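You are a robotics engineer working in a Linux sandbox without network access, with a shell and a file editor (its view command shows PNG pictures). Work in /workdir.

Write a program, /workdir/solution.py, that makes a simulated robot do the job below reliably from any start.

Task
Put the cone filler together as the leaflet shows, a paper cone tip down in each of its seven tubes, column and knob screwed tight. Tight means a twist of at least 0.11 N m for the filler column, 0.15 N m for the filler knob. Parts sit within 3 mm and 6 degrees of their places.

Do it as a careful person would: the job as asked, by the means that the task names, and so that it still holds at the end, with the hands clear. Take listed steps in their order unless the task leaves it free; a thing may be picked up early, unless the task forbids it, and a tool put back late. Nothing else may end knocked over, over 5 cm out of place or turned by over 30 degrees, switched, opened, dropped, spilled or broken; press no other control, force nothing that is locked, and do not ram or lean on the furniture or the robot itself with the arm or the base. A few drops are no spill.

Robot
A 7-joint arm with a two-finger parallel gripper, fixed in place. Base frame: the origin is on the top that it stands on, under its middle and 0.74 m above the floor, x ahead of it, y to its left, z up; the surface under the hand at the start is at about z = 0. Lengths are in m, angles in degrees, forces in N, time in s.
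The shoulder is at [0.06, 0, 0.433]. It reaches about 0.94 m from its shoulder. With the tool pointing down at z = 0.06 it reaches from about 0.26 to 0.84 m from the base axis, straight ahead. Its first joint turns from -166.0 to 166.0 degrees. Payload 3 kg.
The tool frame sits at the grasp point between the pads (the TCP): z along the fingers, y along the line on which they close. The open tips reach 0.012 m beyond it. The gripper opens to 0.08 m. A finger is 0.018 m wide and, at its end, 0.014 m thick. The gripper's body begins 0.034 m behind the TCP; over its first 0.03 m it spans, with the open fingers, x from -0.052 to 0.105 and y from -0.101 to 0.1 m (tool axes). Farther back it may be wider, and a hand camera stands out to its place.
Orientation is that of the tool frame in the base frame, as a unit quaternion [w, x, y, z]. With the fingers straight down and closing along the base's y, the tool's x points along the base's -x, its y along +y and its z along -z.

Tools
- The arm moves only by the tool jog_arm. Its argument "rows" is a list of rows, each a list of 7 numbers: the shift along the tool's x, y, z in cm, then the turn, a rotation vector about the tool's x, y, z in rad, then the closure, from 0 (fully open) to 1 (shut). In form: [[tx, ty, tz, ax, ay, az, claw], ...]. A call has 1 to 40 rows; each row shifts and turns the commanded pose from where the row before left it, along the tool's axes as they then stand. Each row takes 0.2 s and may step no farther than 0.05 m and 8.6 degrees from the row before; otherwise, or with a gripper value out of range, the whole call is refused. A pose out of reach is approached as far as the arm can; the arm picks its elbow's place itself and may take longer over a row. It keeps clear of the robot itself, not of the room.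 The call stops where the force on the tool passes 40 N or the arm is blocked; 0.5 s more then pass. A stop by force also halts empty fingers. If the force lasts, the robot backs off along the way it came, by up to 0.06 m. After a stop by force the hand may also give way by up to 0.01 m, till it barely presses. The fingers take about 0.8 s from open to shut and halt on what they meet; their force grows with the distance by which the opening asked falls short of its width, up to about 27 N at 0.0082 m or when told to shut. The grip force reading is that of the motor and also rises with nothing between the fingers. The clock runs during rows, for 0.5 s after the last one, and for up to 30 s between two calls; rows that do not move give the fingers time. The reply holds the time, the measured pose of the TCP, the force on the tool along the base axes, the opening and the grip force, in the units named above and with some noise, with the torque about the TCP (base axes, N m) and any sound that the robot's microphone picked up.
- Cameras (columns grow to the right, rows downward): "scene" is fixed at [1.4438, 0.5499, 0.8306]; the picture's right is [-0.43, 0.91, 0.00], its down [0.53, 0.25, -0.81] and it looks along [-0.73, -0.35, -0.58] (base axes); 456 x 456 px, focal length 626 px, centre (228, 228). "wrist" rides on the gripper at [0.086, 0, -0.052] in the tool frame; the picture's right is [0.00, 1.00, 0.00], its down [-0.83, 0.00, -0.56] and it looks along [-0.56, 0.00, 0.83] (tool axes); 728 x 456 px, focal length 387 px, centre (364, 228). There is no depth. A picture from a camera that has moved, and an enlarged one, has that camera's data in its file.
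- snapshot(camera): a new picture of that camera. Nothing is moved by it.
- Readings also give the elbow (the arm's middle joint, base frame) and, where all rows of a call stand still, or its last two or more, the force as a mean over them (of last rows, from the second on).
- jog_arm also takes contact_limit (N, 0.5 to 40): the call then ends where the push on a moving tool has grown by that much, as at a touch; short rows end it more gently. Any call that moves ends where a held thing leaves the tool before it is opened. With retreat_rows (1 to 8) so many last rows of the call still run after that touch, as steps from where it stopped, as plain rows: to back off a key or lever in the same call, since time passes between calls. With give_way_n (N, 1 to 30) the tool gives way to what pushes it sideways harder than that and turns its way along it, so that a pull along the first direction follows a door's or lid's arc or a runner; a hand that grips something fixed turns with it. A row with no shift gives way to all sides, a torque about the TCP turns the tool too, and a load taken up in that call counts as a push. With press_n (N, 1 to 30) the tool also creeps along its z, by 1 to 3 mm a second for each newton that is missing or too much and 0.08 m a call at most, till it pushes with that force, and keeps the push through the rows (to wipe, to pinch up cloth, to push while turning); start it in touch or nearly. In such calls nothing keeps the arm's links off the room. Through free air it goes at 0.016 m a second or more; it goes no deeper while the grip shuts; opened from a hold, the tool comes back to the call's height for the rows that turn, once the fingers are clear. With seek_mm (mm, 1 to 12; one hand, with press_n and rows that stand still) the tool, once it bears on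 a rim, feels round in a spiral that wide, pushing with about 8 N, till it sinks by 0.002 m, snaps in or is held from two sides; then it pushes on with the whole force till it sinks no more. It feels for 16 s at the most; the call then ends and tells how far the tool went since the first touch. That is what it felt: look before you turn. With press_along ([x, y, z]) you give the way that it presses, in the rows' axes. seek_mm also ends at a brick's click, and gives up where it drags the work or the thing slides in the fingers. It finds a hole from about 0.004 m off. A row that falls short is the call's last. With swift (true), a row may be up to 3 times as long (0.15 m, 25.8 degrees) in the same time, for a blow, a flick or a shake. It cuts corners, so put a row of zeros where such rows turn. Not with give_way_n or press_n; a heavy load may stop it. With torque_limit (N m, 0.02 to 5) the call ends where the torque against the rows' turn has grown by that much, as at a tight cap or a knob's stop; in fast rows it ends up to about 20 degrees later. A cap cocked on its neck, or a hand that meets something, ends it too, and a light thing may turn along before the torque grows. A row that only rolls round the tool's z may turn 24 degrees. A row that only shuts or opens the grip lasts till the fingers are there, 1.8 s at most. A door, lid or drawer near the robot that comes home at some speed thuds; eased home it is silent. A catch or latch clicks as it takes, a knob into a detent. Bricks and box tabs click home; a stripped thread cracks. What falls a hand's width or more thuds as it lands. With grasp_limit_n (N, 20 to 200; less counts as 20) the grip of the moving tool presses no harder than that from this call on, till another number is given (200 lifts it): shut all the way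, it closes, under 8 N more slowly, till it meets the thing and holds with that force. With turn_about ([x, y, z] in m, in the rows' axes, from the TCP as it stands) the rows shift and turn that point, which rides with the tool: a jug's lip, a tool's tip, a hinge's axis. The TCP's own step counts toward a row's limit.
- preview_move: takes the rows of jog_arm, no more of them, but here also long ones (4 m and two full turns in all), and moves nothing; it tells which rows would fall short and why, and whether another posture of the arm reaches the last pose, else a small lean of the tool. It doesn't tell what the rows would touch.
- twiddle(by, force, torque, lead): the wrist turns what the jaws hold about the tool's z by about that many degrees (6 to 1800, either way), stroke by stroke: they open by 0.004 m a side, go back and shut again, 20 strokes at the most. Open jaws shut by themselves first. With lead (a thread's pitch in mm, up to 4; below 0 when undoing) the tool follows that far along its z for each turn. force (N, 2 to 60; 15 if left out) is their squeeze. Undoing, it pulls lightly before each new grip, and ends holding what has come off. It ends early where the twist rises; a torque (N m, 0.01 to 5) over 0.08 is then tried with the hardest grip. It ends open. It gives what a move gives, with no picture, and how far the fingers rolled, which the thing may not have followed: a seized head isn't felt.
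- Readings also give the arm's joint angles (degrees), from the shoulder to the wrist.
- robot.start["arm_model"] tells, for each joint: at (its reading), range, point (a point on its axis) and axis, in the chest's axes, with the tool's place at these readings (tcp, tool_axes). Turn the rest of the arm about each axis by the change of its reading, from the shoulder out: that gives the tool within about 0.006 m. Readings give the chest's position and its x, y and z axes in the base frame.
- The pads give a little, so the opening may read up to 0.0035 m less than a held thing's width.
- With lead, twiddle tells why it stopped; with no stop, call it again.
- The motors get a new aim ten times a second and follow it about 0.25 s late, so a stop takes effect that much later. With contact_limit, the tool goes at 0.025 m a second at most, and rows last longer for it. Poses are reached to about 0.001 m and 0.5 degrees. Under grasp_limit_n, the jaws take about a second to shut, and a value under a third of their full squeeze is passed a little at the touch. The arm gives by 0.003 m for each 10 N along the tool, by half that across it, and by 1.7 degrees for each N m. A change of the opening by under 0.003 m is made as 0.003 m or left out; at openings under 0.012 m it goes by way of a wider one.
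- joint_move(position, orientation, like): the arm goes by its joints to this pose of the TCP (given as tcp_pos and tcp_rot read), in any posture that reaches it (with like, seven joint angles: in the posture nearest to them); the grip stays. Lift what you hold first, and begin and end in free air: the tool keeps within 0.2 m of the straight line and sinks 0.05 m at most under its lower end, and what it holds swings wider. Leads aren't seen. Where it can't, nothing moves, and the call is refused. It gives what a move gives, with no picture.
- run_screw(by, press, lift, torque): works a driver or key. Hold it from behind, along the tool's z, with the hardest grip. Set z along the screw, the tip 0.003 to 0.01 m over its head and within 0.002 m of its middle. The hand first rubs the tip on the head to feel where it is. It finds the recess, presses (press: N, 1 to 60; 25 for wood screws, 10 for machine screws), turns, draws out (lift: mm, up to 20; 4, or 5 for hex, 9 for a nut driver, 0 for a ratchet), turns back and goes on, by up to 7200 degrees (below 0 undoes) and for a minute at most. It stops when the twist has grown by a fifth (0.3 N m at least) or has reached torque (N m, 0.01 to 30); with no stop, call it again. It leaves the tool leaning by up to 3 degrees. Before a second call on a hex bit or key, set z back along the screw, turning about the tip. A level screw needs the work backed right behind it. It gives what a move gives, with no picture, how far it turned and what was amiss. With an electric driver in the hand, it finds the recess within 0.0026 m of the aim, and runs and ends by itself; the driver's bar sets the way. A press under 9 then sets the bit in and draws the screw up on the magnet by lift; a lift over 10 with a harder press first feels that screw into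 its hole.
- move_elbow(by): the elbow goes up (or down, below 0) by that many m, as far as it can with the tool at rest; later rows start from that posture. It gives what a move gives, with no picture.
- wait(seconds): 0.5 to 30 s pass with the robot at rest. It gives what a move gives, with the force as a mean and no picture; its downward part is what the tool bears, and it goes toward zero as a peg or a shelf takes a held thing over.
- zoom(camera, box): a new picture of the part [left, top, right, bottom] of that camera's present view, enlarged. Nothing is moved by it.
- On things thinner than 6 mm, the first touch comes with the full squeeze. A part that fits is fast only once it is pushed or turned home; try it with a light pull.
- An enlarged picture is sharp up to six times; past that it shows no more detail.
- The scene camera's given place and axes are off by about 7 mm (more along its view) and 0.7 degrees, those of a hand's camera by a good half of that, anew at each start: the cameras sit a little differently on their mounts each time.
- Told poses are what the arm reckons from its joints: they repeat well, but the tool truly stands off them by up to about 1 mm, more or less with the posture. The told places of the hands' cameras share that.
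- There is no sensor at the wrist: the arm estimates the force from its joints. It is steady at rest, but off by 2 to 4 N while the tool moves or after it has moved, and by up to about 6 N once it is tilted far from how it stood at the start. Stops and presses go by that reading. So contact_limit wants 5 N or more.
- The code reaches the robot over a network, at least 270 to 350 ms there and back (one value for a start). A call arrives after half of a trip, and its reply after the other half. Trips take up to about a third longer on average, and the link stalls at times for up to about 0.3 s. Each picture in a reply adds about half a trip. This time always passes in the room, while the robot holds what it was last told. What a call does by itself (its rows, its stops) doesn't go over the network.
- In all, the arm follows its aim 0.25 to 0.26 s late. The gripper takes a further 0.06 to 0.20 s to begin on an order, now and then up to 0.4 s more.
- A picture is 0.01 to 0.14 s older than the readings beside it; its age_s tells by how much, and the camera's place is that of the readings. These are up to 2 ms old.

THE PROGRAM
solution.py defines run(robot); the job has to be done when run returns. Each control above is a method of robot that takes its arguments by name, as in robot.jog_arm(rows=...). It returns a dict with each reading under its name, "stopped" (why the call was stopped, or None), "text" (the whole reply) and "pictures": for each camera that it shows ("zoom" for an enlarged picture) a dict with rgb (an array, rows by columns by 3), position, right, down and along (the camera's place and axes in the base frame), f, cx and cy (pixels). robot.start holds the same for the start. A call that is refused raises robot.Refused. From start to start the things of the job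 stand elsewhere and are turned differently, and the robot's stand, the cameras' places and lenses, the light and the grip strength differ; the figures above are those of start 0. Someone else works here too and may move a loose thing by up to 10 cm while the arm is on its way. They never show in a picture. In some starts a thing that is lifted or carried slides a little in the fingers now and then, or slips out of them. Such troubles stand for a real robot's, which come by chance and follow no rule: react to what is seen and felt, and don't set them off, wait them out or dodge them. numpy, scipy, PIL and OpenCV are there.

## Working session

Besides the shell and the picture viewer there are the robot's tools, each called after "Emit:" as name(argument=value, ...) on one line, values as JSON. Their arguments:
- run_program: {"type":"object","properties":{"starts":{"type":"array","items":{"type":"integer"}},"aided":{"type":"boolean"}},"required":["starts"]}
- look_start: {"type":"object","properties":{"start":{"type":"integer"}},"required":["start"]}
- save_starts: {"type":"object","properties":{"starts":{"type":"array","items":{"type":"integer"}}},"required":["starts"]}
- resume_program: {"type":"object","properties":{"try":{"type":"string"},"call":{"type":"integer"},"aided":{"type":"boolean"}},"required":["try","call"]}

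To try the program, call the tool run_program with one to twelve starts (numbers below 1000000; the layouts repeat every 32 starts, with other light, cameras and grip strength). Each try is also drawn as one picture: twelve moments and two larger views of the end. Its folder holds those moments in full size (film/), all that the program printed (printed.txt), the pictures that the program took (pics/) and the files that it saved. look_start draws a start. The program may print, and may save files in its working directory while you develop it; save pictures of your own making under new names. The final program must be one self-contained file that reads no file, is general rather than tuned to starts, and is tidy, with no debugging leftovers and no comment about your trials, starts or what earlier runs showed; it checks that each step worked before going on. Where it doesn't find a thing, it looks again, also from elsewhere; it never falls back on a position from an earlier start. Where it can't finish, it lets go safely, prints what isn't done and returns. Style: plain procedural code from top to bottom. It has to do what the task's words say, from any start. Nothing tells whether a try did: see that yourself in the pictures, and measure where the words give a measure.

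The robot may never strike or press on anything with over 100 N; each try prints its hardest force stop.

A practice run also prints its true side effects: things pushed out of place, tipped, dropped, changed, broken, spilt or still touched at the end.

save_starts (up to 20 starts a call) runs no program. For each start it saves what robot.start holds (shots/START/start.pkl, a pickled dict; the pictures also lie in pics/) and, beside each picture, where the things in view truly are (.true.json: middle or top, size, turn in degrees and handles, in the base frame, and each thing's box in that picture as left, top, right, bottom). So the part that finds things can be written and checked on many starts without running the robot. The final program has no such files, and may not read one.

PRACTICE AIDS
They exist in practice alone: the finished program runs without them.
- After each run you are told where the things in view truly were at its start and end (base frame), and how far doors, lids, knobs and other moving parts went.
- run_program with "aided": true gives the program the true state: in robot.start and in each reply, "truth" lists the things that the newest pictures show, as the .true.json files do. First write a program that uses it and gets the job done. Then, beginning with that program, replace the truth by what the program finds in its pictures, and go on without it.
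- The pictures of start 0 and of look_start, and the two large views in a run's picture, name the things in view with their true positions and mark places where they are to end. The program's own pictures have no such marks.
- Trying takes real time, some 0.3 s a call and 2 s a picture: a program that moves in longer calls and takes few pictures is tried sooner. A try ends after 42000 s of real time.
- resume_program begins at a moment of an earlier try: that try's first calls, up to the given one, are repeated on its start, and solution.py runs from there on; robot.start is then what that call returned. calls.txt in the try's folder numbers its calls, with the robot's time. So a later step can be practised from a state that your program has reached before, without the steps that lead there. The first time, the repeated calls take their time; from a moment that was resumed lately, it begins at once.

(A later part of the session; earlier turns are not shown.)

```bash
cd /workdir && cat src/10_head.py src/20_shapes.py src/30_vision.py
```

```text
"""Puts the cone filler together: column, guide disc, tubes, cones, dish, knob."""
import contextlib
import itertools

import cv2
import numpy as np
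from scipy import ndimage
from scipy.optimize import least_squares
from scipy.spatial.transform import Rotation

UP = np.array([0.0, 0.0, 1.0])
LEVEL = np.eye(3)


class Trouble(Exception):
    """A step did not work out."""


def unit(v):
    return v / np.maximum(np.linalg.norm(v, axis=-1, keepdims=True), 1e-12)


def turn(vector):
    return Rotation.from_rotvec(vector).as_matrix()


def spin(degrees):
    return turn(UP * np.radians(degrees))


def flat(v):
    return np.asarray(v) * [1, 1, 0]


def gap(a, b):
    """Distance as seen from above."""
    return np.linalg.norm(flat(np.asarray(a) - b), axis=-1)


def bearing(v):
    return np.degrees(np.arctan2(v[1], v[0]))


def wrap(degrees, period=360.0):
    return (degrees + period / 2) % period - period / 2


# ---------------------------------------------------------------- the parts' shapes
# Every part is round. Its origin is the middle of its foot and its z is its axis. An outline is
# a table of edge points: place and tangent in a frame whose x faces the camera, and the offset
# of the hole that the point belongs to.

RING, PITCH = 0.043, 360 / 7
HOLES = np.array([spin(PITCH * k) @ [RING, 0, 0] for k in range(7)])
BASE_TOP = 0.022


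def circle(z, radius, count, arc=(0, 360), offset=(0, 0, 0)):
    a = np.radians(arc[0] + (np.arange(count) + 0.5) / count * (arc[1] - arc[0]))
    c, s, o = np.cos(a), np.sin(a), np.zeros(count)
    return np.c_[radius * c, radius * s, o + z, -s, c, o, np.tile(offset, (count, 1))]


def holes(z, radius, count, arc=(0, 360)):
    return np.vstack([circle(z, radius, count, arc, hole) for hole in HOLES])


def flanks(low, high, low_radius, high_radius, count):
    z, r, o = np.linspace(low, high, count), np.linspace(low_radius, high_radius, count), np.zeros(count)
    slope = (high_radius - low_radius) / (high - low)
    return np.vstack([np.c_[o, side * r, z, o, o + side * slope, o + 1, o, o, o] for side in (-1, 1)])


OUTLINE = {
    'base': np.vstack([circle(0.0208, 0.075, 40), holes(BASE_TOP, 0.0116, 12), holes(0.0202, 0.0101, 12)]),
    'disc': np.vstack([circle(0.004, 0.062, 24, (90, 270)), circle(0.0, 0.062, 16, (-80, 80)),
                       holes(0.0027, 0.0103, 6, (-75, 75)), holes(0.0, 0.0103, 6, (105, 255)),
                       circle(0.022, 0.0074, 12)]),
    'dish': np.vstack([circle(0.02, 0.0645, 24), circle(0.02, 0.06, 24), circle(0.026, 0.0043, 16),
                       circle(0.026, 0.015, 16), holes(0.010, 0.0091, 8), holes(0.008, 0.0071, 8)]),
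    'knob': np.vstack([circle(0.023, 0.0157, 30, (70, 290)), circle(0.025, 0.0137, 20),
                       circle(0.0, 0.011, 6, (-40, 40))]),
    'column': np.vstack([circle(0.13, 0.003, 12), circle(0.1288, 0.004, 8, (90, 270)),
                         flanks(0.099, 0.126, 0.004, 0.004, 8), flanks(0.045, 0.089, 0.007, 0.007, 12),
                         circle(0.093, 0.007, 8, (-70, 70)), circle(0.0942, 0.0058, 8, (-70, 70)),
                         circle(0.04, 0.0114, 10, (-100, 100)), circle(0.04, 0.007, 6, (-70, 70))]),
    'tube': np.vstack([circle(0.105, 0.0097, 28), circle(0.105, 0.0076, 12), circle(0.104, 0.0066, 12),
                       flanks(0.06, 0.1, 0.0097, 0.0097, 6)]),
    'cone': np.vstack([circle(0.109, 0.0055, 28), flanks(0.06, 0.103, 0.0046, 0.0059, 8)]),
}
# In the hand, slim parts show their whole length, with the floor of a tube and the filter of a cone.
HELD_OUTLINE = {
    **OUTLINE,
    'column': np.vstack([OUTLINE['column'], flanks(0.004, 0.036, 0.0119, 0.0119, 5),
                         circle(0.0, 0.0118, 10, (-70, 70)), circle(0.0115, 0.0118, 8, (-60, 60))]),
    'tube': np.vstack([circle(0.105, 0.0096, 28), circle(0.105, 0.0075, 20), flanks(0.012, 0.07, 0.0093, 0.0093, 7),
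                       circle(0.001, 0.0094, 16, (-70, 70)), circle(0.0097, 0.0093, 8, (-45, 45))]),
    'cone': np.vstack([circle(0.109, 0.0056, 32), flanks(0.003, 0.08, 0.0029, 0.0053, 12),
                       circle(0.0, 0.0029, 12, (-70, 70)), circle(0.026, 0.0037, 12, (-70, 70))]),
}
# Heights and radii along those parts that can lie on their side.
PROFILE = {'column': ([0, 0.04, 0.041, 0.093, 0.094, 0.13], [0.012, 0.012, 0.007, 0.007, 0.004, 0.004]),
           'tube': ([0, 0.105], [0.0094, 0.0094]), 'cone': ([0, 0.109], [0.0029, 0.0056]),
           'knob': ([0, 0.011, 0.012, 0.025], [0.011, 0.011, 0.0157, 0.0157])}
# How steeply their axes can then rise from the foot.
REST_SLOPES = {'column': (0,), 'tube': (0,), 'cone': (1.4,), 'knob': (21, 0)}
KNOB_ON_ITS_HEAD = np.vstack([circle(0.002, 0.0157, 16, (-75, 75)), circle(0.013, 0.0157, 10, (70, 130)),
                              circle(0.013, 0.0157, 10, (230, 290)), circle(0.025, 0.011, 24), circle(0.025, 0.005, 12)])

# ---------------------------------------------------------------- pictures

def make_view(picture, eye, axes, blind=()):
    """A picture with its camera and a field that holds the direction of its edges.

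    blind lists clouds of points: what lies behind them in the picture is left out.
    """
    smooth = cv2.GaussianBlur(np.sqrt(picture['rgb'].astype(np.float32) + 4), (0, 0), 0.9)
    gx, gy = cv2.Sobel(smooth, cv2.CV_32F, 1, 0) / 8, cv2.Sobel(smooth, cv2.CV_32F, 0, 1) / 8
    xx, yy, xy = (gx * gx).sum(2), (gy * gy).sum(2), (gx * gy).sum(2)
    grain = float(np.sqrt(np.percentile(xx + yy, 40)))
    field = np.dstack([xx - yy, 2 * xy]) / (xx + yy + (0.08 + 2.5 * grain) ** 2)[..., None]
    view = {'rgb': picture['rgb'], 'smooth': smooth, 'field': field.astype(np.float32), 'grain': grain,
            'eye': eye, 'axes': axes, 'f': picture['f'], 'cx': picture['cx'], 'cy': picture['cy'],
            'blind': blind, 'clear': np.pad(np.ones(np.array(xx.shape) - 4, np.float32), 2)}
    for cloud in blind:
        cv2.fillConvexPoly(view['clear'], cv2.convexHull(np.clip(project(view, cloud), -9000, 9000).astype(np.int32)), 0)
    return view


def told_axes(picture):
    return Rotation.from_matrix(np.array([picture['right'], picture['down'], picture['along']]).T).as_matrix()


def project(view, points):
    local = (points - view['eye']) @ view['axes']
    return local[..., :2] / np.maximum(local[..., 2:], 1e-3) * view['f'] + [view['cx'] - 0.5, view['cy'] - 0.5]


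def sample(image, pixels):
    pixels = np.clip(pixels, -10, 10000).astype(np.float32)
    return cv2.remap(image, pixels[..., 0], pixels[..., 1], cv2.INTER_LINEAR, borderMode=cv2.BORDER_REPLICATE)


def inside(view, pixels):
    return sample(view['clear'], pixels).reshape(pixels.shape[:-1]) > 0.99


def trace(view, outline, places, frame):
    """Pixels and edge normals of an outline, for the part standing at each of these places."""
    axis = frame[:, 2]
    front = view['eye'] - places
    front = front - np.outer(front @ axis, axis)
    facing = np.stack([unit(front), np.cross(axis, unit(front)), np.broadcast_to(axis, front.shape)], 1)
    sine = np.minimum(abs(outline[:, 1] * outline[:, 5]) / (np.linalg.norm(front, axis=1)[:, None] + 1e-9), 0.6)
    widened = outline[:, :3] * np.stack([1 + 0 * sine, (1 - sine ** 2) ** -0.5, 1 + 0 * sine], -1)
    points = places[:, None] + widened @ facing + outline[:, 6:] @ frame.T
    pixels = project(view, points)
    tangents = unit(project(view, points + outline[:, 3:6] @ facing * 1e-4) - pixels)
    return pixels, tangents[..., ::-1] * [1, -1]


def match(views, outline, places, frame=LEVEL):
    """How well the pictures' edges agree with the outline at each place: about 0 (not) to 1."""
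    places = np.atleast_2d(places)
    total, weight = np.zeros(len(places)), np.zeros(len(places))
    for view in views:
        for first in range(0, len(places), 4000):
            batch = slice(first, first + 4000)
            pixels, n = trace(view, outline, places[batch], frame)
            field, seen = sample(view['field'], pixels), inside(view, pixels)
            agree = field[..., 0] * (n[..., 0] ** 2 - n[..., 1] ** 2) + field[..., 1] * 2 * n[..., 0] * n[..., 1]
            total[batch] += (agree * seen).mean(1)
            weight[batch] += seen.mean(1)
    return total / np.maximum(weight, 0.6 * len(views))


def grid(middle, reach, step):
    ticks = np.arange(-round(reach / step), round(reach / step) + 1) * step
    x, y = np.meshgrid(ticks, ticks, indexing='ij')
    return np.stack([x, y, 0 * x], -1) + middle


def search(views, outline, places, frame=LEVEL):
    """The best of these places, with the best turn of a ring of holes: score, place, frame."""
    places, in_hole = places.reshape(-1, 3), outline[:, 6:].any(1)
    best = (-1.0, places[0], frame)
    if in_hole.any():
        places = places[np.argsort(-match(views, outline[~in_hole], places, frame))[:60]]
    for angle in np.arange(0, PITCH, PITCH / 17) if in_hole.any() else [0]:
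        scores = match(views, outline, places, frame @ spin(angle))
        if scores.max() > best[0]:
            best = (scores.max(), places[scores.argmax()], frame @ spin(angle))
    return best


def nearest_edges(view, pixels, normals, reach):
    """For each pixel, the strongest edge nearby along its normal, and whether there is one."""
    steps = np.arange(-reach - 1, reach + 1.01, 0.5)
    profile = sample(view['smooth'], pixels[:, None] + normals[:, None] * steps[:, None])
    slope, steps = np.linalg.norm(profile[:, 2:] - profile[:, :-2], axis=2), steps[1:-1]
    slope = ndimage.gaussian_filter1d(slope, 1.0, axis=1, mode='nearest')
    middle = slope[:, 1:-1]
    peak = (middle >= slope[:, :-2]) & (middle > slope[:, 2:]) & (middle > 0.05 + 1.5 * view['grain'])
    merit = np.where(peak, np.sqrt(middle) * np.exp(-(steps[1:-1] / reach) ** 2), 0)
    rows, k = np.arange(len(pixels)), merit.argmax(1) + 1
    a, b, c = slope[rows, k - 1], slope[rows, k], slope[rows, k + 1]
    shift = steps[k] + np.clip(0.25 * (a - c) / np.minimum(a - 2 * b + c, -1e-6), -0.25, 0.25)
    return pixels + normals * shift[:, None], (merit.max(1) > 0) & inside(view, pixels)


def fit_edges(scene, guess, spread, reaches=(4, 2.5, 1.5, 1.5)):
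    """Adjusts numbers until the outlines that scene(numbers) lists lie on the pictures' edges.

    scene gives (view, outline, place, frame) entries; spread is how far off each guess may be.
    Returns the numbers and the share of the outlines' points that found their edge.
    """
    guess, spread = np.array(guess, float), np.array(spread, float)

    def traces(scaled):
        return [(view, *(part[0] for part in trace(view, outline, place[None], frame)))
                for view, outline, place, frame in scene(guess + scaled * spread)]

    def misses(scaled):
        return np.concatenate([((pixels - edge) * normals).sum(1)[found] for (_, pixels, _), (normals, edge, found)
                               in zip(traces(scaled), targets)])

    def tempered(scaled):
        miss = misses(scaled) * 3 / reach
        return np.r_[np.sign(miss) * np.sqrt(np.log1p(miss ** 2)) * reach / 3, scaled * 0.5]

    scaled = np.zeros(len(guess))
    for reach in reaches:
        targets = [(normals, *nearest_edges(view, pixels, normals, reach)) for view, pixels, normals in traces(scaled)]
        scaled = least_squares(tempered, scaled, max_nfev=12).x
    shown = sum(inside(view, pixels).sum() for view, pixels, _ in traces(scaled))
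    return guess + scaled * spread, (abs(misses(scaled)) < 1.0).sum() / max(shown, 1)


def refine(views, outline, place, frame=LEVEL, height_spread=3e-4):
    """A part's place and its turn about the upright, from a near guess: share of edges found, place, frame."""
    numbers, share = fit_edges(lambda v: [(view, outline, v[:3], spin(v[3]) @ frame) for view in views],
                               [*place, 0], [0.003, 0.003, height_spread, 3])
    return share, numbers[:3], spin(numbers[3]) @ frame


def shrink(view, place, grain):
    """The view reduced so that a pixel spans about this length at the place."""
    scale = np.linalg.norm(place - view['eye']) / view['f'] / grain
    if scale > 0.85:
        return view
    rgb = cv2.resize(view['rgb'], None, fx=scale, fy=scale, interpolation=cv2.INTER_AREA)
    lens = {name: view[name] * scale for name in ('f', 'cx', 'cy')}
    return make_view({'rgb': rgb, **lens}, view['eye'], view['axes'], view['blind'])


def locate(views, outline, guess, reach, height_spread=3e-4):
    """Finds an upright part within reach of a guess: score, place, frame."""
    grain = 0.001 if abs(outline[:, :2]).max() > 0.03 else 0.0005
    coarse = [shrink(view, guess + UP * outline[:, 2].max(), grain) for view in views]
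    _, place, frame = search(coarse, outline, grid(guess, reach, 1.5 * grain))
    _, place, frame = refine(coarse, outline, place, frame, height_spread)
    _, place, frame = refine(views, outline, place, frame, height_spread)
    return match(coarse, outline, place, frame)[0], place, frame
```

```bash
cd /workdir && cat src/40_arm.py src/45_room.py src/50_motion.py
```

```text
# ---------------------------------------------------------------- the arm
# A stance is [x, y, z, heading, lean]: the hand camera faces the heading, and a lean turns the
# hand about the jaws' line so that the camera rises.

SHOULDER = np.array([0.06, 0.0, 0.433])
UPPER_ARM, ELBOW, FOREARM, WRIST, HAND = 0.316, 0.0825, 0.384, 0.088, 0.207
JOINT_RANGE = np.array([[-164, 164], [-99, 99], [-164, 164], [6, 174], [-164, 164], [-33, 179], [-209, 119]])
CAMERA_PLACE = np.array([0.086, 0.0, -0.052])
CAMERA_AXES = turn([0, np.radians(-34.25), 0]) @ spin(90)


def tip(degrees):
    return turn([0, np.radians(degrees), 0])


def tool_axes(stance):
    return spin(stance[3]) @ tip(180 + stance[4])


def stance_of(place, axes):
    return np.array([*place, bearing(axes[:, 1]) - 90, np.degrees(np.arctan2(axes[2, 0], -axes[2, 2]))])


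def forward(q):
    """The tool's place and axes at these joint angles."""
    upper = spin(q[0]) @ tip(q[1]) @ spin(q[2])
    fore = upper @ tip(q[3])
    hand = fore @ spin(q[4]) @ tip(q[5])
    place = SHOULDER + upper @ [ELBOW, 0, UPPER_ARM] + fore @ [-ELBOW, 0, FOREARM] + hand @ [-WRIST, 0, HAND]
    return place, hand @ spin(q[6])


def postures(stance):
    """The joint angles that reach a stance, and how awkward each set of them is."""
    def dot(a, b):
        return (a * b).sum(-1)

    def angle(axis, a, b):
        return np.arctan2(dot(axis, np.cross(a, b)), dot(a, b))

    x, y, z = tool_axes(stance).T
    q7, bend, side = (a.ravel() for a in np.meshgrid(np.radians(np.arange(-204, 115, 3)), [-1, 1], [-1, 1]))
    offset = np.outer(np.sin(q7), y) - np.outer(np.cos(q7), x)
    wrist = stance[:3] - HAND * z - WRIST * offset - SHOULDER
    first, second = np.hypot(UPPER_ARM, ELBOW), np.hypot(FOREARM, ELBOW)
    with np.errstate(invalid='ignore'):
        q4 = np.arccos((dot(wrist, wrist) - first ** 2 - second ** 2) / (2 * first * second))
        q4 += np.arctan2(ELBOW, UPPER_ARM) + np.arctan2(ELBOW, FOREARM)
        along = UPPER_ARM * np.cos(q4) + ELBOW * np.sin(q4) + FOREARM
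        q6 = np.arctan2(dot(wrist, offset), wrist @ z) + bend * np.arccos(along / np.hypot(wrist @ z, dot(wrist, offset)))
        fore = np.outer(np.cos(q6), z) + np.sin(q6)[:, None] * offset
        hinge = unit(np.cross(wrist, fore))
        upper = np.cos(q4)[:, None] * fore - np.sin(q4)[:, None] * np.cross(hinge, fore)
        q1 = np.arctan2(side * upper[:, 1], side * upper[:, 0])
        q3 = angle(upper, np.c_[-np.sin(q1), np.cos(q1), 0 * q1], hinge)
        q5 = angle(fore, hinge, np.cross(offset, z))
        q = np.degrees(np.c_[q1, side * np.arccos(upper[:, 2]), q3, q4, q5, q6, q7])
    room = np.minimum(q - JOINT_RANGE[:, 0], JOINT_RANGE[:, 1] - q)
    fine = (room > 1.5).all(1) & (gap(wrist, 0) > 0.15) & (upper[:, 2] > 0.02)
    strain = ((hinge[:, 2] / 0.5) ** 2 + (q[:, 2] / 90) ** 2 + (q[:, 4] / 55) ** 2 + np.exp(-room / 4).sum(1) * 3
              + np.exp((34 - q[:, 3]) / 6) + np.exp((q[:, 3] - 167) / 2.5) + np.exp((0.17 - gap(wrist, 0)) / 0.015))
    return q[fine], strain[fine]


def least_strain(stance):
    return postures(stance)[1].min(initial=np.inf)


def raised(stance, height):
    return stance + [0, 0, height, 0, 0]


def descents(stance, depth):
    """The postures at a stance, and how awkwardly the arm sinks by a depth from each: left to itself, it moves its joints least."""
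    q, cost = postures(stance)
    now, count = q, round(depth / 0.02)
    for sunk in np.linspace(0, depth, count + 1)[1:]:
        after, strain = postures(raised(stance, -sunk))
        if len(after):
            jumps = (((after[:, None] - now) / 15) ** 2).sum(2)
            now, cost = after[jumps.argmin(0)], cost + jumps.min(0) + strain[jumps.argmin(0)] / count
    return q, cost


def route(stances, start, depth):
    """The smoothest run of postures through stances, fit to sink on from the last: its cost, and the joint angles."""
    layers = [(np.array([start], float), np.zeros(1)), *map(postures, stances[1:-1]), descents(stances[-1], depth)]
    if not all(len(q) for q, _ in layers):
        return np.inf, None
    cost, links = layers[0][1], []
    for (before, _), (after, strain) in zip(layers, layers[1:]):
        total = cost + (((after[:, None] - before) / 20) ** 2).sum(2)
        links.append(total.argmin(1))
        cost = total.min(1) + (strain + (after[:, 2] / 45) ** 2) * (3 if after is layers[-1][0] else 0.3)
    chosen = [cost.argmin()]
    for link in links[::-1]:
        chosen.append(link[chosen[-1]])
    return cost.min(), np.array([q[k] for (q, _), k in zip(layers, chosen[::-1])])


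def between(a, b):
    count = max(1, int(np.ceil(max(np.linalg.norm((b - a)[:3]) / 0.04, abs(b - a)[3:].max() / 15))))
    return list(np.linspace(a, b, count + 1)[1:])


def way_up(stance, height):
    """Stances that lead straight up, and toward easier reach only where the arm needs it."""
    path = [np.array(stance, float)]
    while path[-1][2] < height - 0.005:
        step = path[-1].copy()
        step[2] = min(height, step[2] + 0.03)
        outward = flat(step[:3] - SHOULDER)
        allowed = max(4, least_strain(path[-1]) - 0.5)
        for _ in range(8):
            if least_strain(step) <= allowed:
                break
            step[:3] += 0.01 * unit(outward) * np.sign(0.5 - np.linalg.norm(outward))
        path.append(step)
    return path


# ---------------------------------------------------------------- room for the hand

# Radius and height of the cylinders that make up each part, and of the holder round a slim one.
BULK = {'base': [(0.075, BASE_TOP)], 'disc': [(0.062, 0.004), (0.015, 0.022)],
        'dish': [(0.0645, 0.02), (0.015, 0.026)], 'knob': [(0.016, 0.025)],
        'column': [(0.012, 0.04), (0.007, 0.093), (0.004, 0.13)], 'tube': [(0.0095, 0.105)], 'cone': [(0.006, 0.109)]}
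HOLDER = (0.04, 0.028)
# Opposite corners of the plate that the robot stands on.
STAND = np.array([[-0.2, -0.14, -0.02], [0.15, 0.196, 0.1]])
SLIM, SCREWED = ('column', 'tube', 'cone'), ('column', 'knob')
# Boxes in the tool's frame, as least and most x, y (mirrored) and z.
HAND_BOXES = np.array([[[-0.024, 0, -0.05], [0.024, 0.102, -0.034]], [[-0.033, 0, -0.11], [0.033, 0.102, -0.045]],
                       [[-0.053, 0, -0.11], [0, 0.024, -0.034]], [[0, 0, -0.11], [0.11, 0.065, -0.036]],
                       [[-0.06, 0, -0.26], [0.06, 0.06, -0.1]]])
FINGER_BOXES = np.array([[[-0.009, 0, -0.004], [0.009, 0.015, 0.012]], [[-0.0105, 0, -0.034], [0.0105, 0.026, -0.004]]])


def pillar(place, radius, top):
    """Points on an upright cylinder that reaches from the table to a height."""
    rings = [(z, radius) for z in np.arange(top, 0, -0.012)] + [(top, r) for r in np.arange(radius - 0.012, 0, -0.012)]
    return np.vstack([circle(z, r, max(8, int(r * 700)))[:, :3] for z, r in rings]) + flat(place)


def robot_stand():
    x, y, z = np.meshgrid(*(np.linspace(low, high, count) for low, high, count in zip(*STAND, (26, 25, 4))))
    return np.vstack([np.c_[x.ravel(), y.ravel(), z.ravel()], pillar(SHOULDER, 0.075, 0.5)])


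def is_lying(part):
    return part['frame'][2, 2] < 0.5


def footprint(part):
    """The upright cylinders that take in a part: middle, radius and top of each."""
    bulk = BULK[part['kind']]
    if is_lying(part):
        return [(part['place'] + part['frame'][:, 2] * along, bulk[0][0], 2 * bulk[0][0])
                for along in np.arange(0.005, bulk[-1][1], 0.01)]
    return [(part['place'], radius, part['place'][2] + height) for radius, height in bulk]


def holder(part):
    """The cylinder that takes in the rack round a part, if it stands in one."""
    return [(part['place'], *HOLDER)] if part['kind'] in SLIM and part['state'] == 'loose' else []


def obstacles(job, but=()):
    """Points on all that stands about, but for some parts."""
    cylinders = [cylinder for part in job['parts'] for cylinder in holder(part)]
    for part in job['parts']:
        if part['state'] != 'held' and not any(part is other for other in but):
            cylinders += footprint(part)
    return np.vstack([job['fixed'], *(pillar(*cylinder) for cylinder in cylinders)])


def around(points, place):
    return points[gap(points, place) < 0.3]


def box_gap(points, boxes):
    beyond = np.maximum(boxes[:, None, 0] - points, points - boxes[:, None, 1])
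    return (np.linalg.norm(np.maximum(beyond, 0), axis=2) + np.minimum(beyond.max(2), 0)).min(initial=1.0)


def hand_room(place, axes, opening, points):
    """How far the hand's body, and how far the fingers, are from the points and the table."""
    local = (points - place) @ axes
    local[:, 1] = abs(local[:, 1])
    lowest = place[2] + (HAND_BOXES * axes[2]).min(1).sum(1).min()
    return min(box_gap(local, HAND_BOXES), lowest), box_gap(local, FINGER_BOXES + [0, opening / 2, 0])


def crowding(stance, opening, points):
    """A cost that soars as the hand, the fingers or the wrist come near the points or the table."""
    q, strain = postures(stance)
    if not len(q):
        return np.inf
    axes, roll = tool_axes(stance), np.radians(q[strain.argmin(), 6])
    wrist = stance[:3] + axes @ [WRIST * np.cos(roll), -WRIST * np.sin(roll), -HAND]
    hand, fingers = hand_room(stance[:3], axes, opening, points)
    hand = min(hand, wrist[2] - 0.075, np.linalg.norm(points - wrist, axis=1).min(initial=1.0) - 0.075)
    return strain.min() + sum(3 * np.exp(-room / 0.012) + 30 * np.exp(-room / 0.002) for room in (hand, fingers))


def leeway(job, place, axes, points):
    """How far the hand at a pose, with what it holds, is from the points."""
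    points = points[np.linalg.norm(points - place, axis=1) < 0.25]
    room = min(hand_room(place, axes, job['reply']['gripper_width'], points))
    if job['held']:
        foot, frame = held_pose(job, (place, axes))
        local, bulk = (points - foot) @ frame, BULK[job['held']['kind']]
        beyond = np.maximum([gap(local, 0) - bulk[0][0], np.maximum(-local[:, 2], local[:, 2] - bulk[-1][1])], 0)
        room = min(room, np.hypot(*beyond).min(initial=1.0))
    return room


def held_pose(job, tool=None):
    """Place and frame of the part in the hand."""
    place, axes = tool or (job['place'], job['axes'])
    return place + axes @ job['held']['offset'], axes @ job['held']['turn']


# ---------------------------------------------------------------- moving
# The job's state is one dict: the robot, its last readings, its aim, and all that was found.

CRUISE_HEIGHT = 0.185


def take_readings(job, reply, aim=None):
    """Notes a reply. The aim is kept where the arm got there, else it is where the arm is."""
    w, x, y, z = reply['tcp_rot']
    job['reply'] = reply
    job['place'], job['axes'] = np.array(reply['tcp_pos'], float), Rotation.from_quat([x, y, z, w]).as_matrix()
    arrived = (aim is not None and not reply['stopped'] and np.linalg.norm(aim[0] - job['place']) < 0.003
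               and Rotation.from_matrix(aim[1].T @ job['axes']).magnitude() < 0.03)
    job['aim'] = aim if arrived else (job['place'], job['axes'])
    if job['held'] and ('left the tool' in str(reply['stopped']) or reply['gripper_width'] < 0.002):
        lose(job, job['held'], 'slipped out of the fingers')
    return arrived


def forget(job, part):
    job['parts'] = [other for other in job['parts'] if other is not part]


def lose(job, part, how):
    """Strikes a part off the list and reports what became of it."""
    job['held'] = None
    forget(job, part)
    raise Trouble(f"the {part['kind']} {how}")


def move(job, place, axes=None, step=0.03, **options):
    """Goes straight to a pose; tells whether it got there."""
    start, start_axes = job['aim']
    axes = start_axes if axes is None else axes
    twist = Rotation.from_matrix(start_axes.T @ axes).as_rotvec()
    count = int(np.clip(np.ceil(max(np.linalg.norm(place - start) / step, np.linalg.norm(twist) / 0.13)), 1, 40))
    rows = [[*((start_axes @ turn(twist * k / count)).T @ (place - start) * 100 / count), *(twist / count), job['claw']]
            for k in range(count)]
    return take_readings(job, job['robot'].jog_arm(rows=np.array(rows).tolist(), **options), (np.array(place), axes))


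def rise(job, height):
    return move(job, job['aim'][0] + UP * height, step=0.015)


def set_jaws(job, opening, **options):
    """Drives the jaws to an opening; returns the one that they reached."""
    job['claw'] = float(np.clip(1 - opening / 0.08, 0, 1))
    take_readings(job, job['robot'].jog_arm(rows=[[0] * 6 + [job['claw']]], **options), job['aim'])
    return job['reply']['gripper_width']


def way_to(job, goal, height, depth, points):
    """Stances and joint angles up to a height (or higher, to clear the points), across, and down to the goal."""
    start, best = stance_of(*job['aim']), (np.inf, None, None)
    near = start[3] + wrap(goal[3] - start[3])
    for extra in (0, 0.05, 0.1, 0.16):
        if best[0] < extra * 200:
            break
        up = way_up(start, height + extra)
        for heading in (near, near - np.copysign(360, near - start[3])):
            down = way_up([*goal[:3], heading, goal[4]], height + extra)[::-1]
            middle = (up[-1] + down[0]) / 2
            outward = flat(middle[:3] - SHOULDER)
            middle[:3] += unit(outward) * max(0, 0.42 - np.linalg.norm(outward))
            for across in (between(up[-1], down[0]), between(up[-1], middle) + between(middle, down[0])):
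                path = up + across + down[1:]
                cost, q = route(path, job['reply']['joint angles'], depth)
                cost += extra * 200
                if cost < best[0]:
                    rooms = np.array([leeway(job, s[:3], tool_axes(s), points) for s in path])
                    cost += (100 * np.exp(-np.maximum(rooms[1:-1], -0.01) / 0.006)).sum()
                if cost < best[0]:
                    best = (cost, path, q)
    log('way', round(best[0], 1), best[1] and round(max(s[2] for s in best[1]), 3), best[1] and mm(min(leeway(job, s[:3], tool_axes(s), points) for s in best[1])))
    return best[1:]


def follow(job, path, joints, points):
    """Runs along a route by joint moves, each as long as stays close to it or well clear of the points."""
    def is_safe(a, b):
        for k in range(a + 1, b):
            place, axes = forward(joints[a] + (k - a) / (b - a) * (joints[b] - joints[a]))
            end = place + 0.1 * axes[:, 2]
            line = np.array([s[:3] + 0.1 * tool_axes(s)[:, 2] for s in np.linspace(path[k - 1], path[k + 1], 9)])
            astray = np.linalg.norm(line - end, axis=1).min()
            if astray > 0.006 and (astray > 0.08 or end[2] < line[:, 2].min() - 0.015 or place[2] < CRUISE_HEIGHT - 0.02
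                                   or leeway(job, place, axes, points) < 0.02):
                return False
        return True

    at, farthest = 0, len(path) - 1
    while at < len(path) - 1:
        to = next(k for k in range(farthest, at, -1) if is_safe(at, k))
        place, axes = path[to][:3], tool_axes(path[to])
        try:
            reply = job['robot'].joint_move(position=place.tolist(), like=joints[to].tolist(),
                                            orientation=np.roll(Rotation.from_matrix(axes).as_quat(), 1).tolist())
            arrived = take_readings(job, reply, (place, axes))
        except job['robot'].Refused:
            if to > at + 1:
                farthest = (at + to) // 2
                continue
            arrived = move(job, place, axes)
        if not arrived or abs(joints[to] - job['reply']['joint angles']).max() > 40:
            return arrived and to == len(path) - 1
        at, farthest = to, len(path) - 1
    return True


def travel(job, goal, height=None, depth=0.0):
    """Goes by way of a height to a stance, ready to sink on by a depth; tells whether it got there.

    If the arm leaves the plan, there is a new one. If it meets something, that stance and those like it are barred.
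    """
    if height is None:
        height = CRUISE_HEIGHT + (np.linalg.norm(job['held']['offset']) if job['held'] else 0.015)
    points = obstacles(job)
    for _ in range(2 if least_strain(goal) < np.inf else 0):
        if any(gap(goal[:3], other[:3]) < 0.03 and abs(wrap(goal[3] - other[3])) < 45 for other in job['barred']):
            break
        path, joints = way_to(job, goal, height, depth, points)
        if path is None or follow(job, path, joints, points):
            return path is not None
        if job['reply']['stopped']:
            job['barred'].append(goal)
    return False


def camera_pose(place, axes, mount):
    """Where the hand camera is; mount is its shift and turn from the told seat."""
    return place + axes @ (CAMERA_PLACE + mount[:3]), axes @ turn(mount[3:]) @ CAMERA_AXES


def facing(target, heading, lean, distance):
    """The stance in which the hand camera has the target in its middle."""
    axes = tool_axes([0, 0, 0, heading, lean])
    return np.array([*(target - axes @ (CAMERA_AXES[:, 2] * distance + CAMERA_PLACE)), heading, lean])


def look(job, at=None, enlarge=1.0):
    """A hand camera view, enlarged about a point if one is given. It is blind behind the fingers."""
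    if at is None:
        picture = job['robot'].snapshot(camera='wrist')['pictures']['wrist']
    else:
        lens = job['robot'].start['pictures']['wrist']
        half = np.array([lens['cx'], lens['cy']])
        eye, axes = camera_pose(job['place'], job['axes'], job['mount'])
        middle = project({**lens, 'eye': eye, 'axes': axes}, at)
        middle = np.clip(middle, half / enlarge, 2 * half - half / enlarge)
        box = np.r_[middle - half / enlarge, middle + half / enlarge]
        picture = job['robot'].zoom(camera='wrist', box=box.tolist())['pictures']['zoom']
    place, axes = job['place'], told_axes(picture) @ CAMERA_AXES.T
    corners = np.array([corner for box in FINGER_BOXES for corner in itertools.product(*box.T)])
    corners[:, 1] += job['reply']['gripper_width'] / 2 + 0.001
    fingers = [place + (corners * [1, side, 1]) @ axes.T for side in (-1, 1)]
    return {**make_view(picture, *camera_pose(place, axes, job['mount']), fingers), 'tool': (place, axes)}


def past_held(job, view):
    """The view, also blind behind the part in the hand."""
    if not job['held']:
        return view
    foot, frame = held_pose(job, view['tool'])
    bulk = BULK[job['held']['kind']]
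    hull = np.vstack([circle(z, radius + 0.001, 24)[:, :3] for radius, top in bulk for z in (0, top)])
    return {**view, **make_view(view, view['eye'], view['axes'], view['blind'] + [foot + hull @ frame.T])}
```

```bash
cd /workdir && cat src/60_survey.py src/70_work.py
```

```text
# ---------------------------------------------------------------- finding things

# For each part: the colour that gives it away, at which height and over which radius, the share
# of that patch which must show it, and the height at which the part's foot starts out.
LOOKS = {'base': ('yellow', 0.022, 0.07, 0.5, 0.0), 'disc': ('black', 0.004, 0.06, 0.35, 0.0),
         'dish': ('green', 0.015, 0.06, 0.5, 0.0), 'knob': ('black', 0.02, 0.012, 0.5, 0.0),
         'column': ('yellow', 0.015, 0.028, 0.3, 0.01), 'tube': ('yellow', 0.022, 0.02, 0.2, 0.006),
         'cone': ('yellow', 0.022, 0.02, 0.2, 0.006)}
TABLE_TINT = np.float32([1.27, 1.0, 0.93])
ON_BARE_TABLE, ON_A_RACK = ('table', 0.0, 0.02, 0.3, 0.0), ('yellow', 0.026, 0.02, 0.2, 0.026)


def remount(view, mount):
    eye, axes = camera_pose(*view['tool'], mount)
    return {**view, 'eye': eye, 'axes': axes}


def solve_mount(views, base):
    """The hand camera's true seat, from views of the base taken all round the tool's axis."""
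    def misses(numbers):
        mount = numbers[:6] * spread
        seen = [remount(view, mount) for view, _ in sights]
        return np.concatenate([(view['eye'] + view['axes'] @ local - [*numbers[6:], 0]) / local[2] * [500, 500, 300]
                               for view, (_, local) in zip(seen, sights)] + [numbers[:6]])

    spread, mount = np.array([0.003] * 3 + [0.006] * 3), np.zeros(6)
    for reach in (0.02, 0.004):
        sights = []
        for view in (remount(view, mount) for view in views):
            score, place, _ = locate([view], OUTLINE['base'], base, reach, 0.005)
            if score > 0.55:
                sights.append((view, (place - view['eye']) @ view['axes']))
        if len(sights) < 6:
            return None
        fit = least_squares(misses, [0] * 6 + [*base[:2]], loss='soft_l1', f_scale=2)
        mount, base = fit.x[:6] * spread, np.array([*fit.x[6:], 0])
        if abs(fit.fun).max() > 12:
            return None
    return mount, base


def without_cast(rgb):
    """A picture with its colour cast taken out, as judged by the table: the pinkest large thing in it."""
    smooth = cv2.GaussianBlur(rgb, (0, 0), 1).astype(np.float32) + 4
    some = smooth[::4, ::4].reshape(-1, 3)
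    tints = some / some[:, 1:2]
    pink = tints[:, 0] * tints[:, 2] * (tints[:, 0] < 1.7) * (some[:, 0] > 0.4 * np.percentile(some[:, 0], 70))
    return smooth * TABLE_TINT / np.median(tints[pink > np.percentile(pink, 90) - 0.05], 0)


def colour_mask(view, colour):
    """Where the picture shows the table, yellow (as the base and wood are), green or black."""
    r, g, b = np.moveaxis(without_cast(view['rgb']), -1, 0)
    light = np.percentile(np.maximum(r, g), 70)
    table = (r > 1.12 * g) & (r - g > 1.15 * (g - b)) & (r > 0.25 * light)
    masks = {'table': table, 'green': g > 1.15 * r,
             'yellow': (b < 0.7 * g) & (g > 0.58 * r) & (g < 1.05 * r) & ~table,
             'black': (np.maximum(np.maximum(r, g), b) < 0.5 * light) & (r < 1.25 * g)}
    return masks[colour].astype(np.float32)


def colour_share(views, colour, cells):
    """For each cell, the share of the views in which it shows this colour."""
    total, count = 0, 1e-6
    for view in views:
        pixels = project(view, cells)
        seen = inside(view, pixels)
        total, count = total + sample(colour_mask(view, colour), pixels) * seen, count + seen
    return total / count


def round_patch(radius, step):
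    patch = (gap(grid(0, radius, step), 0) <= radius).astype(np.float32)
    return patch / patch.sum()


def spot(views, kind, middle, reach, count=1, looks=None):
    """The likeliest places of such parts, upright, about a middle: a list of score, place, frame."""
    colour, height, radius, least, foot = looks or LOOKS[kind]
    outline, cells = OUTLINE[kind], grid(flat(middle), reach, 0.004)
    share = cv2.filter2D(colour_share(views, colour, cells + UP * height), -1, round_patch(radius, 0.004))
    if foot:
        share *= cv2.filter2D(colour_share(views, 'table', cells), -1, round_patch(0.016, 0.004)) < 0.35
    places = (cells[share > least][:, None] + grid(UP * foot, 0.0013, 0.0013).reshape(-1, 3)).reshape(-1, 3)
    coarse = [shrink(view, middle, 0.001) for view in views]
    scores, found = match(coarse, outline[~outline[:, 6:].any(1)][::2], places), []
    while len(found) < count + 3 and len(places):
        best = places[scores.argmax()]
        found.append(search(coarse, outline, grid(best, 0.002, 0.0007)))
        apart = gap(places, best) > 0.022
        places, scores = places[apart], scores[apart]
    if kind == 'cone':
        found = [entry for entry in found if search(views, OUTLINE['tube'], grid(entry[1], 0.003, 0.001))[0] < entry[0] - 0.1]
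    return sorted(found, key=lambda entry: -entry[0])


def lying_pose(kind, middle, heading, slope):
    """Place and frame of a part that lies on the table with its top toward a heading."""
    heights, radii = np.array(PROFILE[kind])
    frame = spin(heading) @ tip(90 - slope)
    return flat(middle - frame[:, 2] * heights[-1] / 2) - UP * (radii * frame[2, 0] + heights * frame[2, 2]).min(), frame


def middle_of(part):
    return part['place'] + part['frame'][:, 2] * BULK[part['kind']][-1][1] / 2


def hidden_patch(kind, heading, slope, ray, step):
    """What a lying part hides of the level plane at half its height, seen along a ray, on a grid about its middle."""
    heights, radii = PROFILE[kind]
    size, (place, frame) = round(0.08 / step), lying_pose(kind, np.zeros(3), heading, slope)
    rings = [place - UP * max(radii) + circle(z, r, 24)[:, :3] @ frame.T for z, r in zip(heights, radii)]
    patch = np.zeros((8 * size + 4, 8 * size + 4), np.uint8)
    for points in map(np.vstack, zip(rings, rings[1:])):
        pixels = (points - np.outer(points[:, 2] / ray[2], ray))[:, 1::-1] / step * 4 + 4 * size + 2
        cv2.fillConvexPoly(patch, cv2.convexHull(pixels.astype(np.int32)), 255)
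    return cv2.resize(patch, None, fx=0.25, fy=0.25, interpolation=cv2.INTER_AREA) / 255


def spot_lying(views, kind, middle, reach, step, headings, count=1):
    """Where such parts lie, by their shape with bare table on both sides: a list of score, place, frame.

    The foot of a tube or a cone is its darker end.
    """
    cells = grid(flat(middle) + UP * max(PROFILE[kind][1]), reach + 0.08, step)
    bare = colour_share(views, 'table', cells).astype(np.float32)
    merit, angles = np.full(bare.shape, -1.0), np.zeros((*bare.shape, 2))
    for heading, slope in itertools.product(headings, REST_SLOPES[kind]):
        on = np.mean([hidden_patch(kind, heading, slope, view['eye'] - middle, step) for view in views], 0)
        beside = cv2.dilate(on, (round_patch(0.004, step) > 0).astype(np.uint8)) - on
        sides = [beside * (grid(0, 0.08, step) @ spin(heading)[:, 1] * side > 0) for side in (-1, 1)]
        left, right = (cv2.filter2D(bare, -1, side / side.sum() - on / on.sum()) for side in sides)
        score = (np.minimum(left, right) + (left + right) / 2) / 2
        angles[score > merit], merit = (heading, slope), np.maximum(merit, score)
    merit[gap(cells, middle) > reach], found = -1, []
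    for _ in range(count):
        k = np.unravel_index(merit.argmax(), merit.shape)
        poses = [lying_pose(kind, cells[k], *(angles[k] + [flip, 0])) for flip in ((0,) if kind in SCREWED else (0, 180))]
        feet = [flat(place + np.outer([0.004, 0.006, 0.008], frame[:, 2])) + UP * 1.8 * PROFILE[kind][1][0] for place, frame in poses]
        shades = [sum(sample(view['smooth'], project(view, foot)[None]).sum() for view in views) for foot in feet]
        found.append((merit[k], *poses[np.argmin(shades)]))
        merit[gap(cells, cells[k]) < 0.035] = -1
    return found


def pin_down(views, part, reach):
    """Finds a part within reach of where it was: score, place, frame."""
    if part['frame'][2, 2] < -0.5:
        score, place, _ = locate(views, KNOB_ON_ITS_HEAD, flat(part['place']), reach, 2e-5)
        return score, *lying_pose('knob', place, bearing(place - SHOULDER), -89)
    if is_lying(part):
        headings = bearing(part['frame'][:, 2]) + (np.arange(-10, 10.1, 0.5) if part['kind'] in SLIM else np.arange(0, 360, 5))
        return spot_lying(views, part['kind'], middle_of(part), reach, 0.0007, headings)[0]
    return locate(views, OUTLINE[part['kind']], part['place'], reach, 2e-5)


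def depth_behind(mask):
    """For each cell of a square grid, over how many cells the mask covers the line to it from the grid's middle."""
    middle = (len(mask) - 1) / 2
    offsets = np.indices(mask.shape) - middle
    hits = [ndimage.map_coordinates(mask, middle + offsets * share, order=0) for share in np.linspace(0, 1, 100)]
    return np.mean(hits, 0) * np.hypot(*offsets)


def map_table(views, middle, parts):
    """Points on whatever else covers the table, and the roomiest bare spots near the filler.

    Wood is as high as the racks. All else is taken to rise like the leaflet, from the edge that faces the filler.
    """
    cells, square = grid(flat(middle), 0.6, 0.01), np.ones((3, 3))
    bare = ndimage.binary_opening(colour_share(views, 'table', cells) > 0.1, square)
    if not bare.any():
        raise Trouble('the table was not made out')
    corners = cv2.convexHull(np.argwhere(bare)[:, ::-1].astype(np.int32))
    covered = (cv2.fillConvexPoly(np.zeros(bare.shape, np.uint8), corners, 1) > 0) & ~bare
    covered &= ((cells < STAND[0]) | (cells > STAND[1])).any(2)
    room = ndimage.distance_transform_edt(bare) * 0.01
    for place, radius, _ in (cylinder for part in parts if part['state'] != 'held' for cylinder in footprint(part) + holder(part)):
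        covered &= gap(cells, place) > radius + 0.015
        room = np.minimum(room, gap(cells, place) - radius)
    covered, wood = ndimage.binary_opening(covered, square), colour_share(views, 'yellow', cells + UP * HOLDER[1]) > 0.6
    depth = depth_behind(ndimage.binary_opening(covered & ~wood, square)) * 0.01
    heights = covered * np.where(wood, HOLDER[1], np.clip(2 * depth, HOLDER[1], 0.28))
    merit = np.minimum(room, 0.09) - np.maximum(abs(gap(cells, SHOULDER) - 0.5) - 0.14, 0) - gap(cells, middle) / 20
    merit[(gap(cells, middle) > 0.22) | (depth > 0.03)], spots = -1, []
    for _ in range(6):
        spots.append(cells[np.unravel_index(merit.argmax(), merit.shape)])
        merit[gap(cells, spots[-1]) < 0.04] = -1
    return (cells + heights[..., None] * UP)[covered], spots


# ---------------------------------------------------------------- looking the table over
# A part is 'loose' where it was laid out, a 'stray' anywhere else, 'held', or 'set' in the filler.

STEPS = [('column', None), ('disc', None), *(('tube', k) for k in range(7)), *(('cone', k) for k in range(7)),
         ('dish', None), ('knob', None)]
COUNT = {'disc': 1, 'dish': 1, 'tube': 7, 'cone': 7, 'knob': 1, 'column': 1}
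# Height of each part's foot in the finished filler, and of the mouth that it has to find.
SEAT = {'base': 0.0, 'column': BASE_TOP, 'disc': 0.062, 'tube': 0.01, 'cone': 0.0145, 'dish': 0.116, 'knob': 0.142}
MOUTH = {'column': 0.034, 'disc': 0.152, 'tube': 0.066, 'cone': 0.115, 'dish': 0.152, 'knob': 0.152}
# The least score of a part from afar, from close by, and in the filler.
LIKELY = {'disc': 0.6, 'dish': 0.55, 'tube': 0.42, 'cone': 0.42, 'knob': 0.7, 'column': 0.35}
SURE = {'disc': 0.5, 'dish': 0.5, 'tube': 0.45, 'cone': 0.55, 'knob': 0.7, 'column': 0.45}
IN_PLACE = {'disc': 0.6, 'dish': 0.55, 'tube': 0.5, 'cone': 0.77, 'knob': 0.6, 'column': 0.42}


def least_score(part):
    return (0.38 if part['kind'] in SLIM else 0.6) if is_lying(part) else SURE[part['kind']]


def parts_of(job, kind, state):
    return [part for part in job['parts'] if part['kind'] == kind and part['state'] == state]


def missing(job, kind):
    return COUNT[kind] - sum(part['kind'] == kind for part in job['parts'])


def part_in(job, kind, hole=None):
    return next((part for part in parts_of(job, kind, 'set') if part['hole'] == hole), None)


def is_set(job, kind, hole=None):
    return part_in(job, kind, hole) is not None


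def seat_of(job, kind, hole):
    base = job['base']
    return base['place'] + UP * SEAT[kind] + (0 if hole is None else base['frame'] @ HOLES[hole])


def lifted(outline, height):
    return outline + np.r_[0, 0, height, np.zeros(6)]


def overviews(job, middle):
    """Views from high above that cover the table about a middle; other ones after each setback."""
    out, swing, views = unit(flat(middle - SHOULDER)), (0, 25, -25)[job['setbacks'] % 3], []
    for ahead, aside, heading, lean in ((0.2, 0.08, 0, 15), (0.02, -0.08, 0, 28), (0.02, 0.1, 180, 34), (-0.12, -0.05, 180, 18)):
        target = flat(middle) + ahead * out + aside * np.cross(UP, out)
        if any(travel(job, facing(target, bearing(out) + heading + angle, lean, 0.58), 0.33) for angle in (swing, 0)):
            views.append(past_held(job, look(job)))
    if not views:
        raise Trouble('the table could not be looked over')
    return views


def closer_views(job, target, distance, enlarge=1.0, count=2):
    """Views of a target from well apart, as far as the arm can take them."""
    points, radial, views, taken = obstacles(job), bearing(target - SHOULDER), [], []
    stances = [facing(target, radial + heading, lean, distance) for heading in range(-180, 180, 20) for lean in (10, 20, 35)]
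    costs = [crowding(s, 0.08, around(points, s[:3])) + s[4] / 6 for s in stances]
    for stance in (stances[k] for k in np.argsort(costs) if costs[k] < 25):
        if len(views) < count and all(abs(wrap(stance[3] - other)) > 50 for other in taken) and travel(job, stance):
            views.append(past_held(job, look(job, target, enlarge)))
            taken.append(stance[3])
    return views


def calibrate(job, base):
    """Circles over the base to learn how the hand camera sits; returns the views."""
    views, radial = [], bearing(base - SHOULDER)
    for height, enlarge, headings in ((0.125, 1.0, (180, 90, 0, -90)), (0.23, 1.7, (-90, 0, 90, 180))):
        for heading in headings:
            if travel(job, np.array([*base[:2], height, radial + heading, 0]), height if views else 0.28):
                views.append(look(job, base + UP * BASE_TOP, enlarge))
    solved = solve_mount(views, base)
    if solved is None:
        raise Trouble('the hand camera could not be calibrated')
    job['mount'] = solved[0]
    return [remount(view, job['mount']) for view in views]


def find_base(job, views):
    """Finds the bare base and calibrates the hand camera on it; returns the close views."""
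    found = sorted((entry for view in views for entry in spot([view], 'base', SHOULDER, 0.75)), key=lambda entry: -entry[0])
    if not found or found[0][0] < 0.5:
        raise Trouble('the base was not found')
    close = calibrate(job, found[0][1])
    _, place, frame = locate(close, OUTLINE['base'], found[0][1], 0.025)
    job['base'] = {'kind': 'base', 'place': place, 'frame': frame, 'state': 'set', 'hole': None}
    job['parts'] = [job['base']]
    return close


def follow_filler(job, views, guess):
    """Finds the filler near a guess and, if it has moved, moves its parts along."""
    base = job['base']
    outlines = [OUTLINE['base']] + [lifted(OUTLINE['disc'], SEAT['disc'])] * is_set(job, 'disc')
    if is_set(job, 'dish'):
        outlines = [OUTLINE['base'][:40], lifted(OUTLINE['dish'], SEAT['dish'])]
    elif len(parts_of(job, 'tube', 'set')) > 3:
        outlines = [outline[:40] for outline in outlines] + [holes(MOUTH['cone'], 0.0097, 12)]
    score, place, frame = locate(views, np.vstack(outlines), guess, 0.012)
    angle = wrap(bearing(frame[:, 0]) - bearing(base['frame'][:, 0]), PITCH)
    log('filler', round(score, 2), mm(place - base['place']), round(angle, 1))
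    if score < 0.25:
        raise Trouble('the filler was not found')
    if gap(place, base['place']) > 0.0015 or abs(angle) > 1.5:
        base.update(place=flat(place) + UP * base['place'][2], frame=spin(angle) @ base['frame'])
        for part in (part for part in job['parts'] if part['state'] == 'set'):
            part['place'] = seat_of(job, part['kind'], part['hole'])


def review_filler(job, guess):
    """Looks what is in the filler: the tubes and cones until they are covered, and the part that is due."""
    views = closer_views(job, flat(guess) + UP * 0.08, 0.3, 1.5, 3)
    if len(views) < 2:
        raise Trouble('the filler could not be looked at')
    follow_filler(job, views, guess)
    if not job['covered']:
        job['parts'] = [part for part in job['parts'] if part['state'] != 'set' or part['hole'] is None]
    for k, (kind, hole) in enumerate(STEPS):
        due = (is_set(job, 'tube', hole) if kind == 'cone' else is_set(job, 'disc') if kind == 'tube'
               else all(is_set(job, *step) for step in STEPS[:k]))
        if due and not is_set(job, kind, hole) and missing(job, kind):
            seat, coarse = seat_of(job, kind, hole), [shrink(view, guess + UP * 0.12, 0.0005) for view in views]
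            if kind == 'cone':
                seat = flat(part_in(job, 'tube', hole)['place']) + UP * seat[2]
            places = np.array([grid(seat + UP * height, 0.0035, 0.0005) for height in np.arange(-0.012, 0.045, 0.001)])
            score, place, frame = search(coarse, OUTLINE[kind][:28 if kind == 'cone' else None], places)
            log('review', kind, hole, round(score, 2), mm(place - seat))
            if score > IN_PLACE[kind] and place[2] > seat[2] - 0.005:
                seated = place[2] < seat[2] + 0.005 or kind in SCREWED
                job['parts'].append({'kind': kind, 'place': place, 'frame': frame, 'hole': hole,
                                     'state': 'set' if seated else 'stray'})


def is_apart(job, place, margin):
    return all(gap(place, middle) > radius + margin for part in job['parts'] if part['state'] != 'held'
               for middle, radius, _ in footprint(part))


def is_walled_off(job, place):
    """Whether a place lies on or behind something tall, as seen from the filler."""
    tall = job['fixed'][job['fixed'][:, 2] > 0.11]
    return gap(np.linspace(job['base']['place'], place, 30)[:, None], tall).min() < 0.02


def note_loose(job, views, kind, middle, reach, least):
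    """Lists anew those parts of a kind that stand about loose."""
    job['parts'] = [part for part in job['parts'] if part['kind'] != kind or part['state'] != 'loose']
    count = missing(job, kind)
    if count:
        found = spot(views, kind, middle, reach, count + (10 if kind == 'cone' else 3))
        found = [entry for entry in found if is_apart(job, entry[1], 0.02)]
        log(kind, [round(float(e[0]), 2) for e in found], [mm(e[1]) for e in found[:count]])
        job['parts'] += [{'kind': kind, 'place': place, 'frame': frame, 'state': 'loose'}
                         for score, place, frame in found[:count] if score > least]


def check_stray(job, guess):
    """Lists a part that a closer look finds near a guess. From afar, a knob looks much the same whichever way up it is."""
    close = closer_views(job, middle_of(guess), 0.28, 1.3)
    poses = [(guess['place'], guess['frame'])]
    if guess['kind'] == 'knob':
        poses = [lying_pose('knob', middle_of(guess), 0, slope) for slope in (90, -90, 0)]
    for place, frame in poses if close else []:
        part = {'kind': guess['kind'], 'place': place, 'frame': frame, 'state': 'stray'}
        score, part['place'], part['frame'] = pin_down(close, part, 0.02)
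        log('stray', part['kind'], round(float(score), 2), mm(middle_of(part)), is_lying(part) and round(bearing(part['frame'][:, 2])))
        if score > least_score(part) and is_apart(job, middle_of(part), 0):
            job['parts'].append(part)
            return


def note_strays(job, views, kind):
    """Looks for small parts that lie on the bare table, or stand on it or on a rack."""
    middle = job['base']['place']
    found = [entry for looks in (ON_BARE_TABLE, ON_A_RACK) for entry in spot(views, kind, middle, 0.5, 10, looks)
             if is_apart(job, entry[1], 0.003)]
    found += spot_lying(views, kind, middle, 0.5, 0.002, np.arange(0, 360, 4 if kind in SLIM else 30), 5)
    found = [entry for entry in found if not is_walled_off(job, entry[1])]
    for score, place, frame in sorted(found, key=lambda entry: -entry[0])[:5]:
        guess = {'kind': kind, 'place': place, 'frame': frame}
        known = any(gap(middle_of(guess), middle_of(other)) < 0.008 + 0.02 * is_lying(guess)
                    for other in job['parts'] if other['state'] == 'stray')
        if missing(job, kind) and score > 0.33 and not known:
            check_stray(job, guess)


def rack_of(job, kind):
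    """A list with the middle of those parts of a kind that stand together, if any do."""
    places = np.array([part['place'] for part in parts_of(job, kind, 'loose')])
    return [places[gap(places, places[0]) < 0.14].mean(0)] if len(places) else []


def take_stock(job, views, more):
    """Lists the parts on the table and the clutter, with a closer look at the racks."""
    def chart():
        clutter, job['spots'] = map_table([*views, *more], job['base']['place'], job['parts'])
        job['fixed'] = np.vstack([clutter, robot_stand()])

    for kind in COUNT:
        note_loose(job, views, kind, job['base']['place'], 0.5, LIKELY[kind])
    chart()
    for kind, known in job['racks'].items():
        for rack in known + rack_of(job, kind) if missing(job, kind) or rack_of(job, kind) else []:
            close = closer_views(job, rack + UP * 0.07, 0.33)
            if close:
                note_loose(job, close, kind, rack, 0.2, LIKELY[kind] + 0.1)
            if rack_of(job, kind):
                job['racks'][kind] = rack_of(job, kind)
                break
    for knob in parts_of(job, 'knob', 'loose') if job['setbacks'] else []:
        forget(job, knob)
        check_stray(job, knob)
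    for kind in PROFILE:
        if missing(job, kind):
            note_strays(job, views, kind)
    chart()


def survey(job):
    """Finds the filler, what is in it, and all else."""
    picture = job['robot'].snapshot(camera='scene')['pictures']['scene']
    scene = make_view(picture, np.array(picture['position'], float), told_axes(picture))
    if job['base']:
        views, close = overviews(job, job['base']['place']), []
        coarse = [shrink(view, job['base']['place'], 0.002) for view in views]
        job['parts'] = [part for part in job['parts'] if part['state'] in ('set', 'held')]
        review_filler(job, search(coarse, OUTLINE['base'][:40], grid(job['base']['place'], 0.14, 0.002))[1])
    else:
        found = spot([scene], 'base', SHOULDER, 0.75)
        views = overviews(job, found[0][1] if found else job['place'])
        close = find_base(job, views)
        views = [remount(view, job['mount']) for view in views]
    take_stock(job, views, [*close, scene])
```

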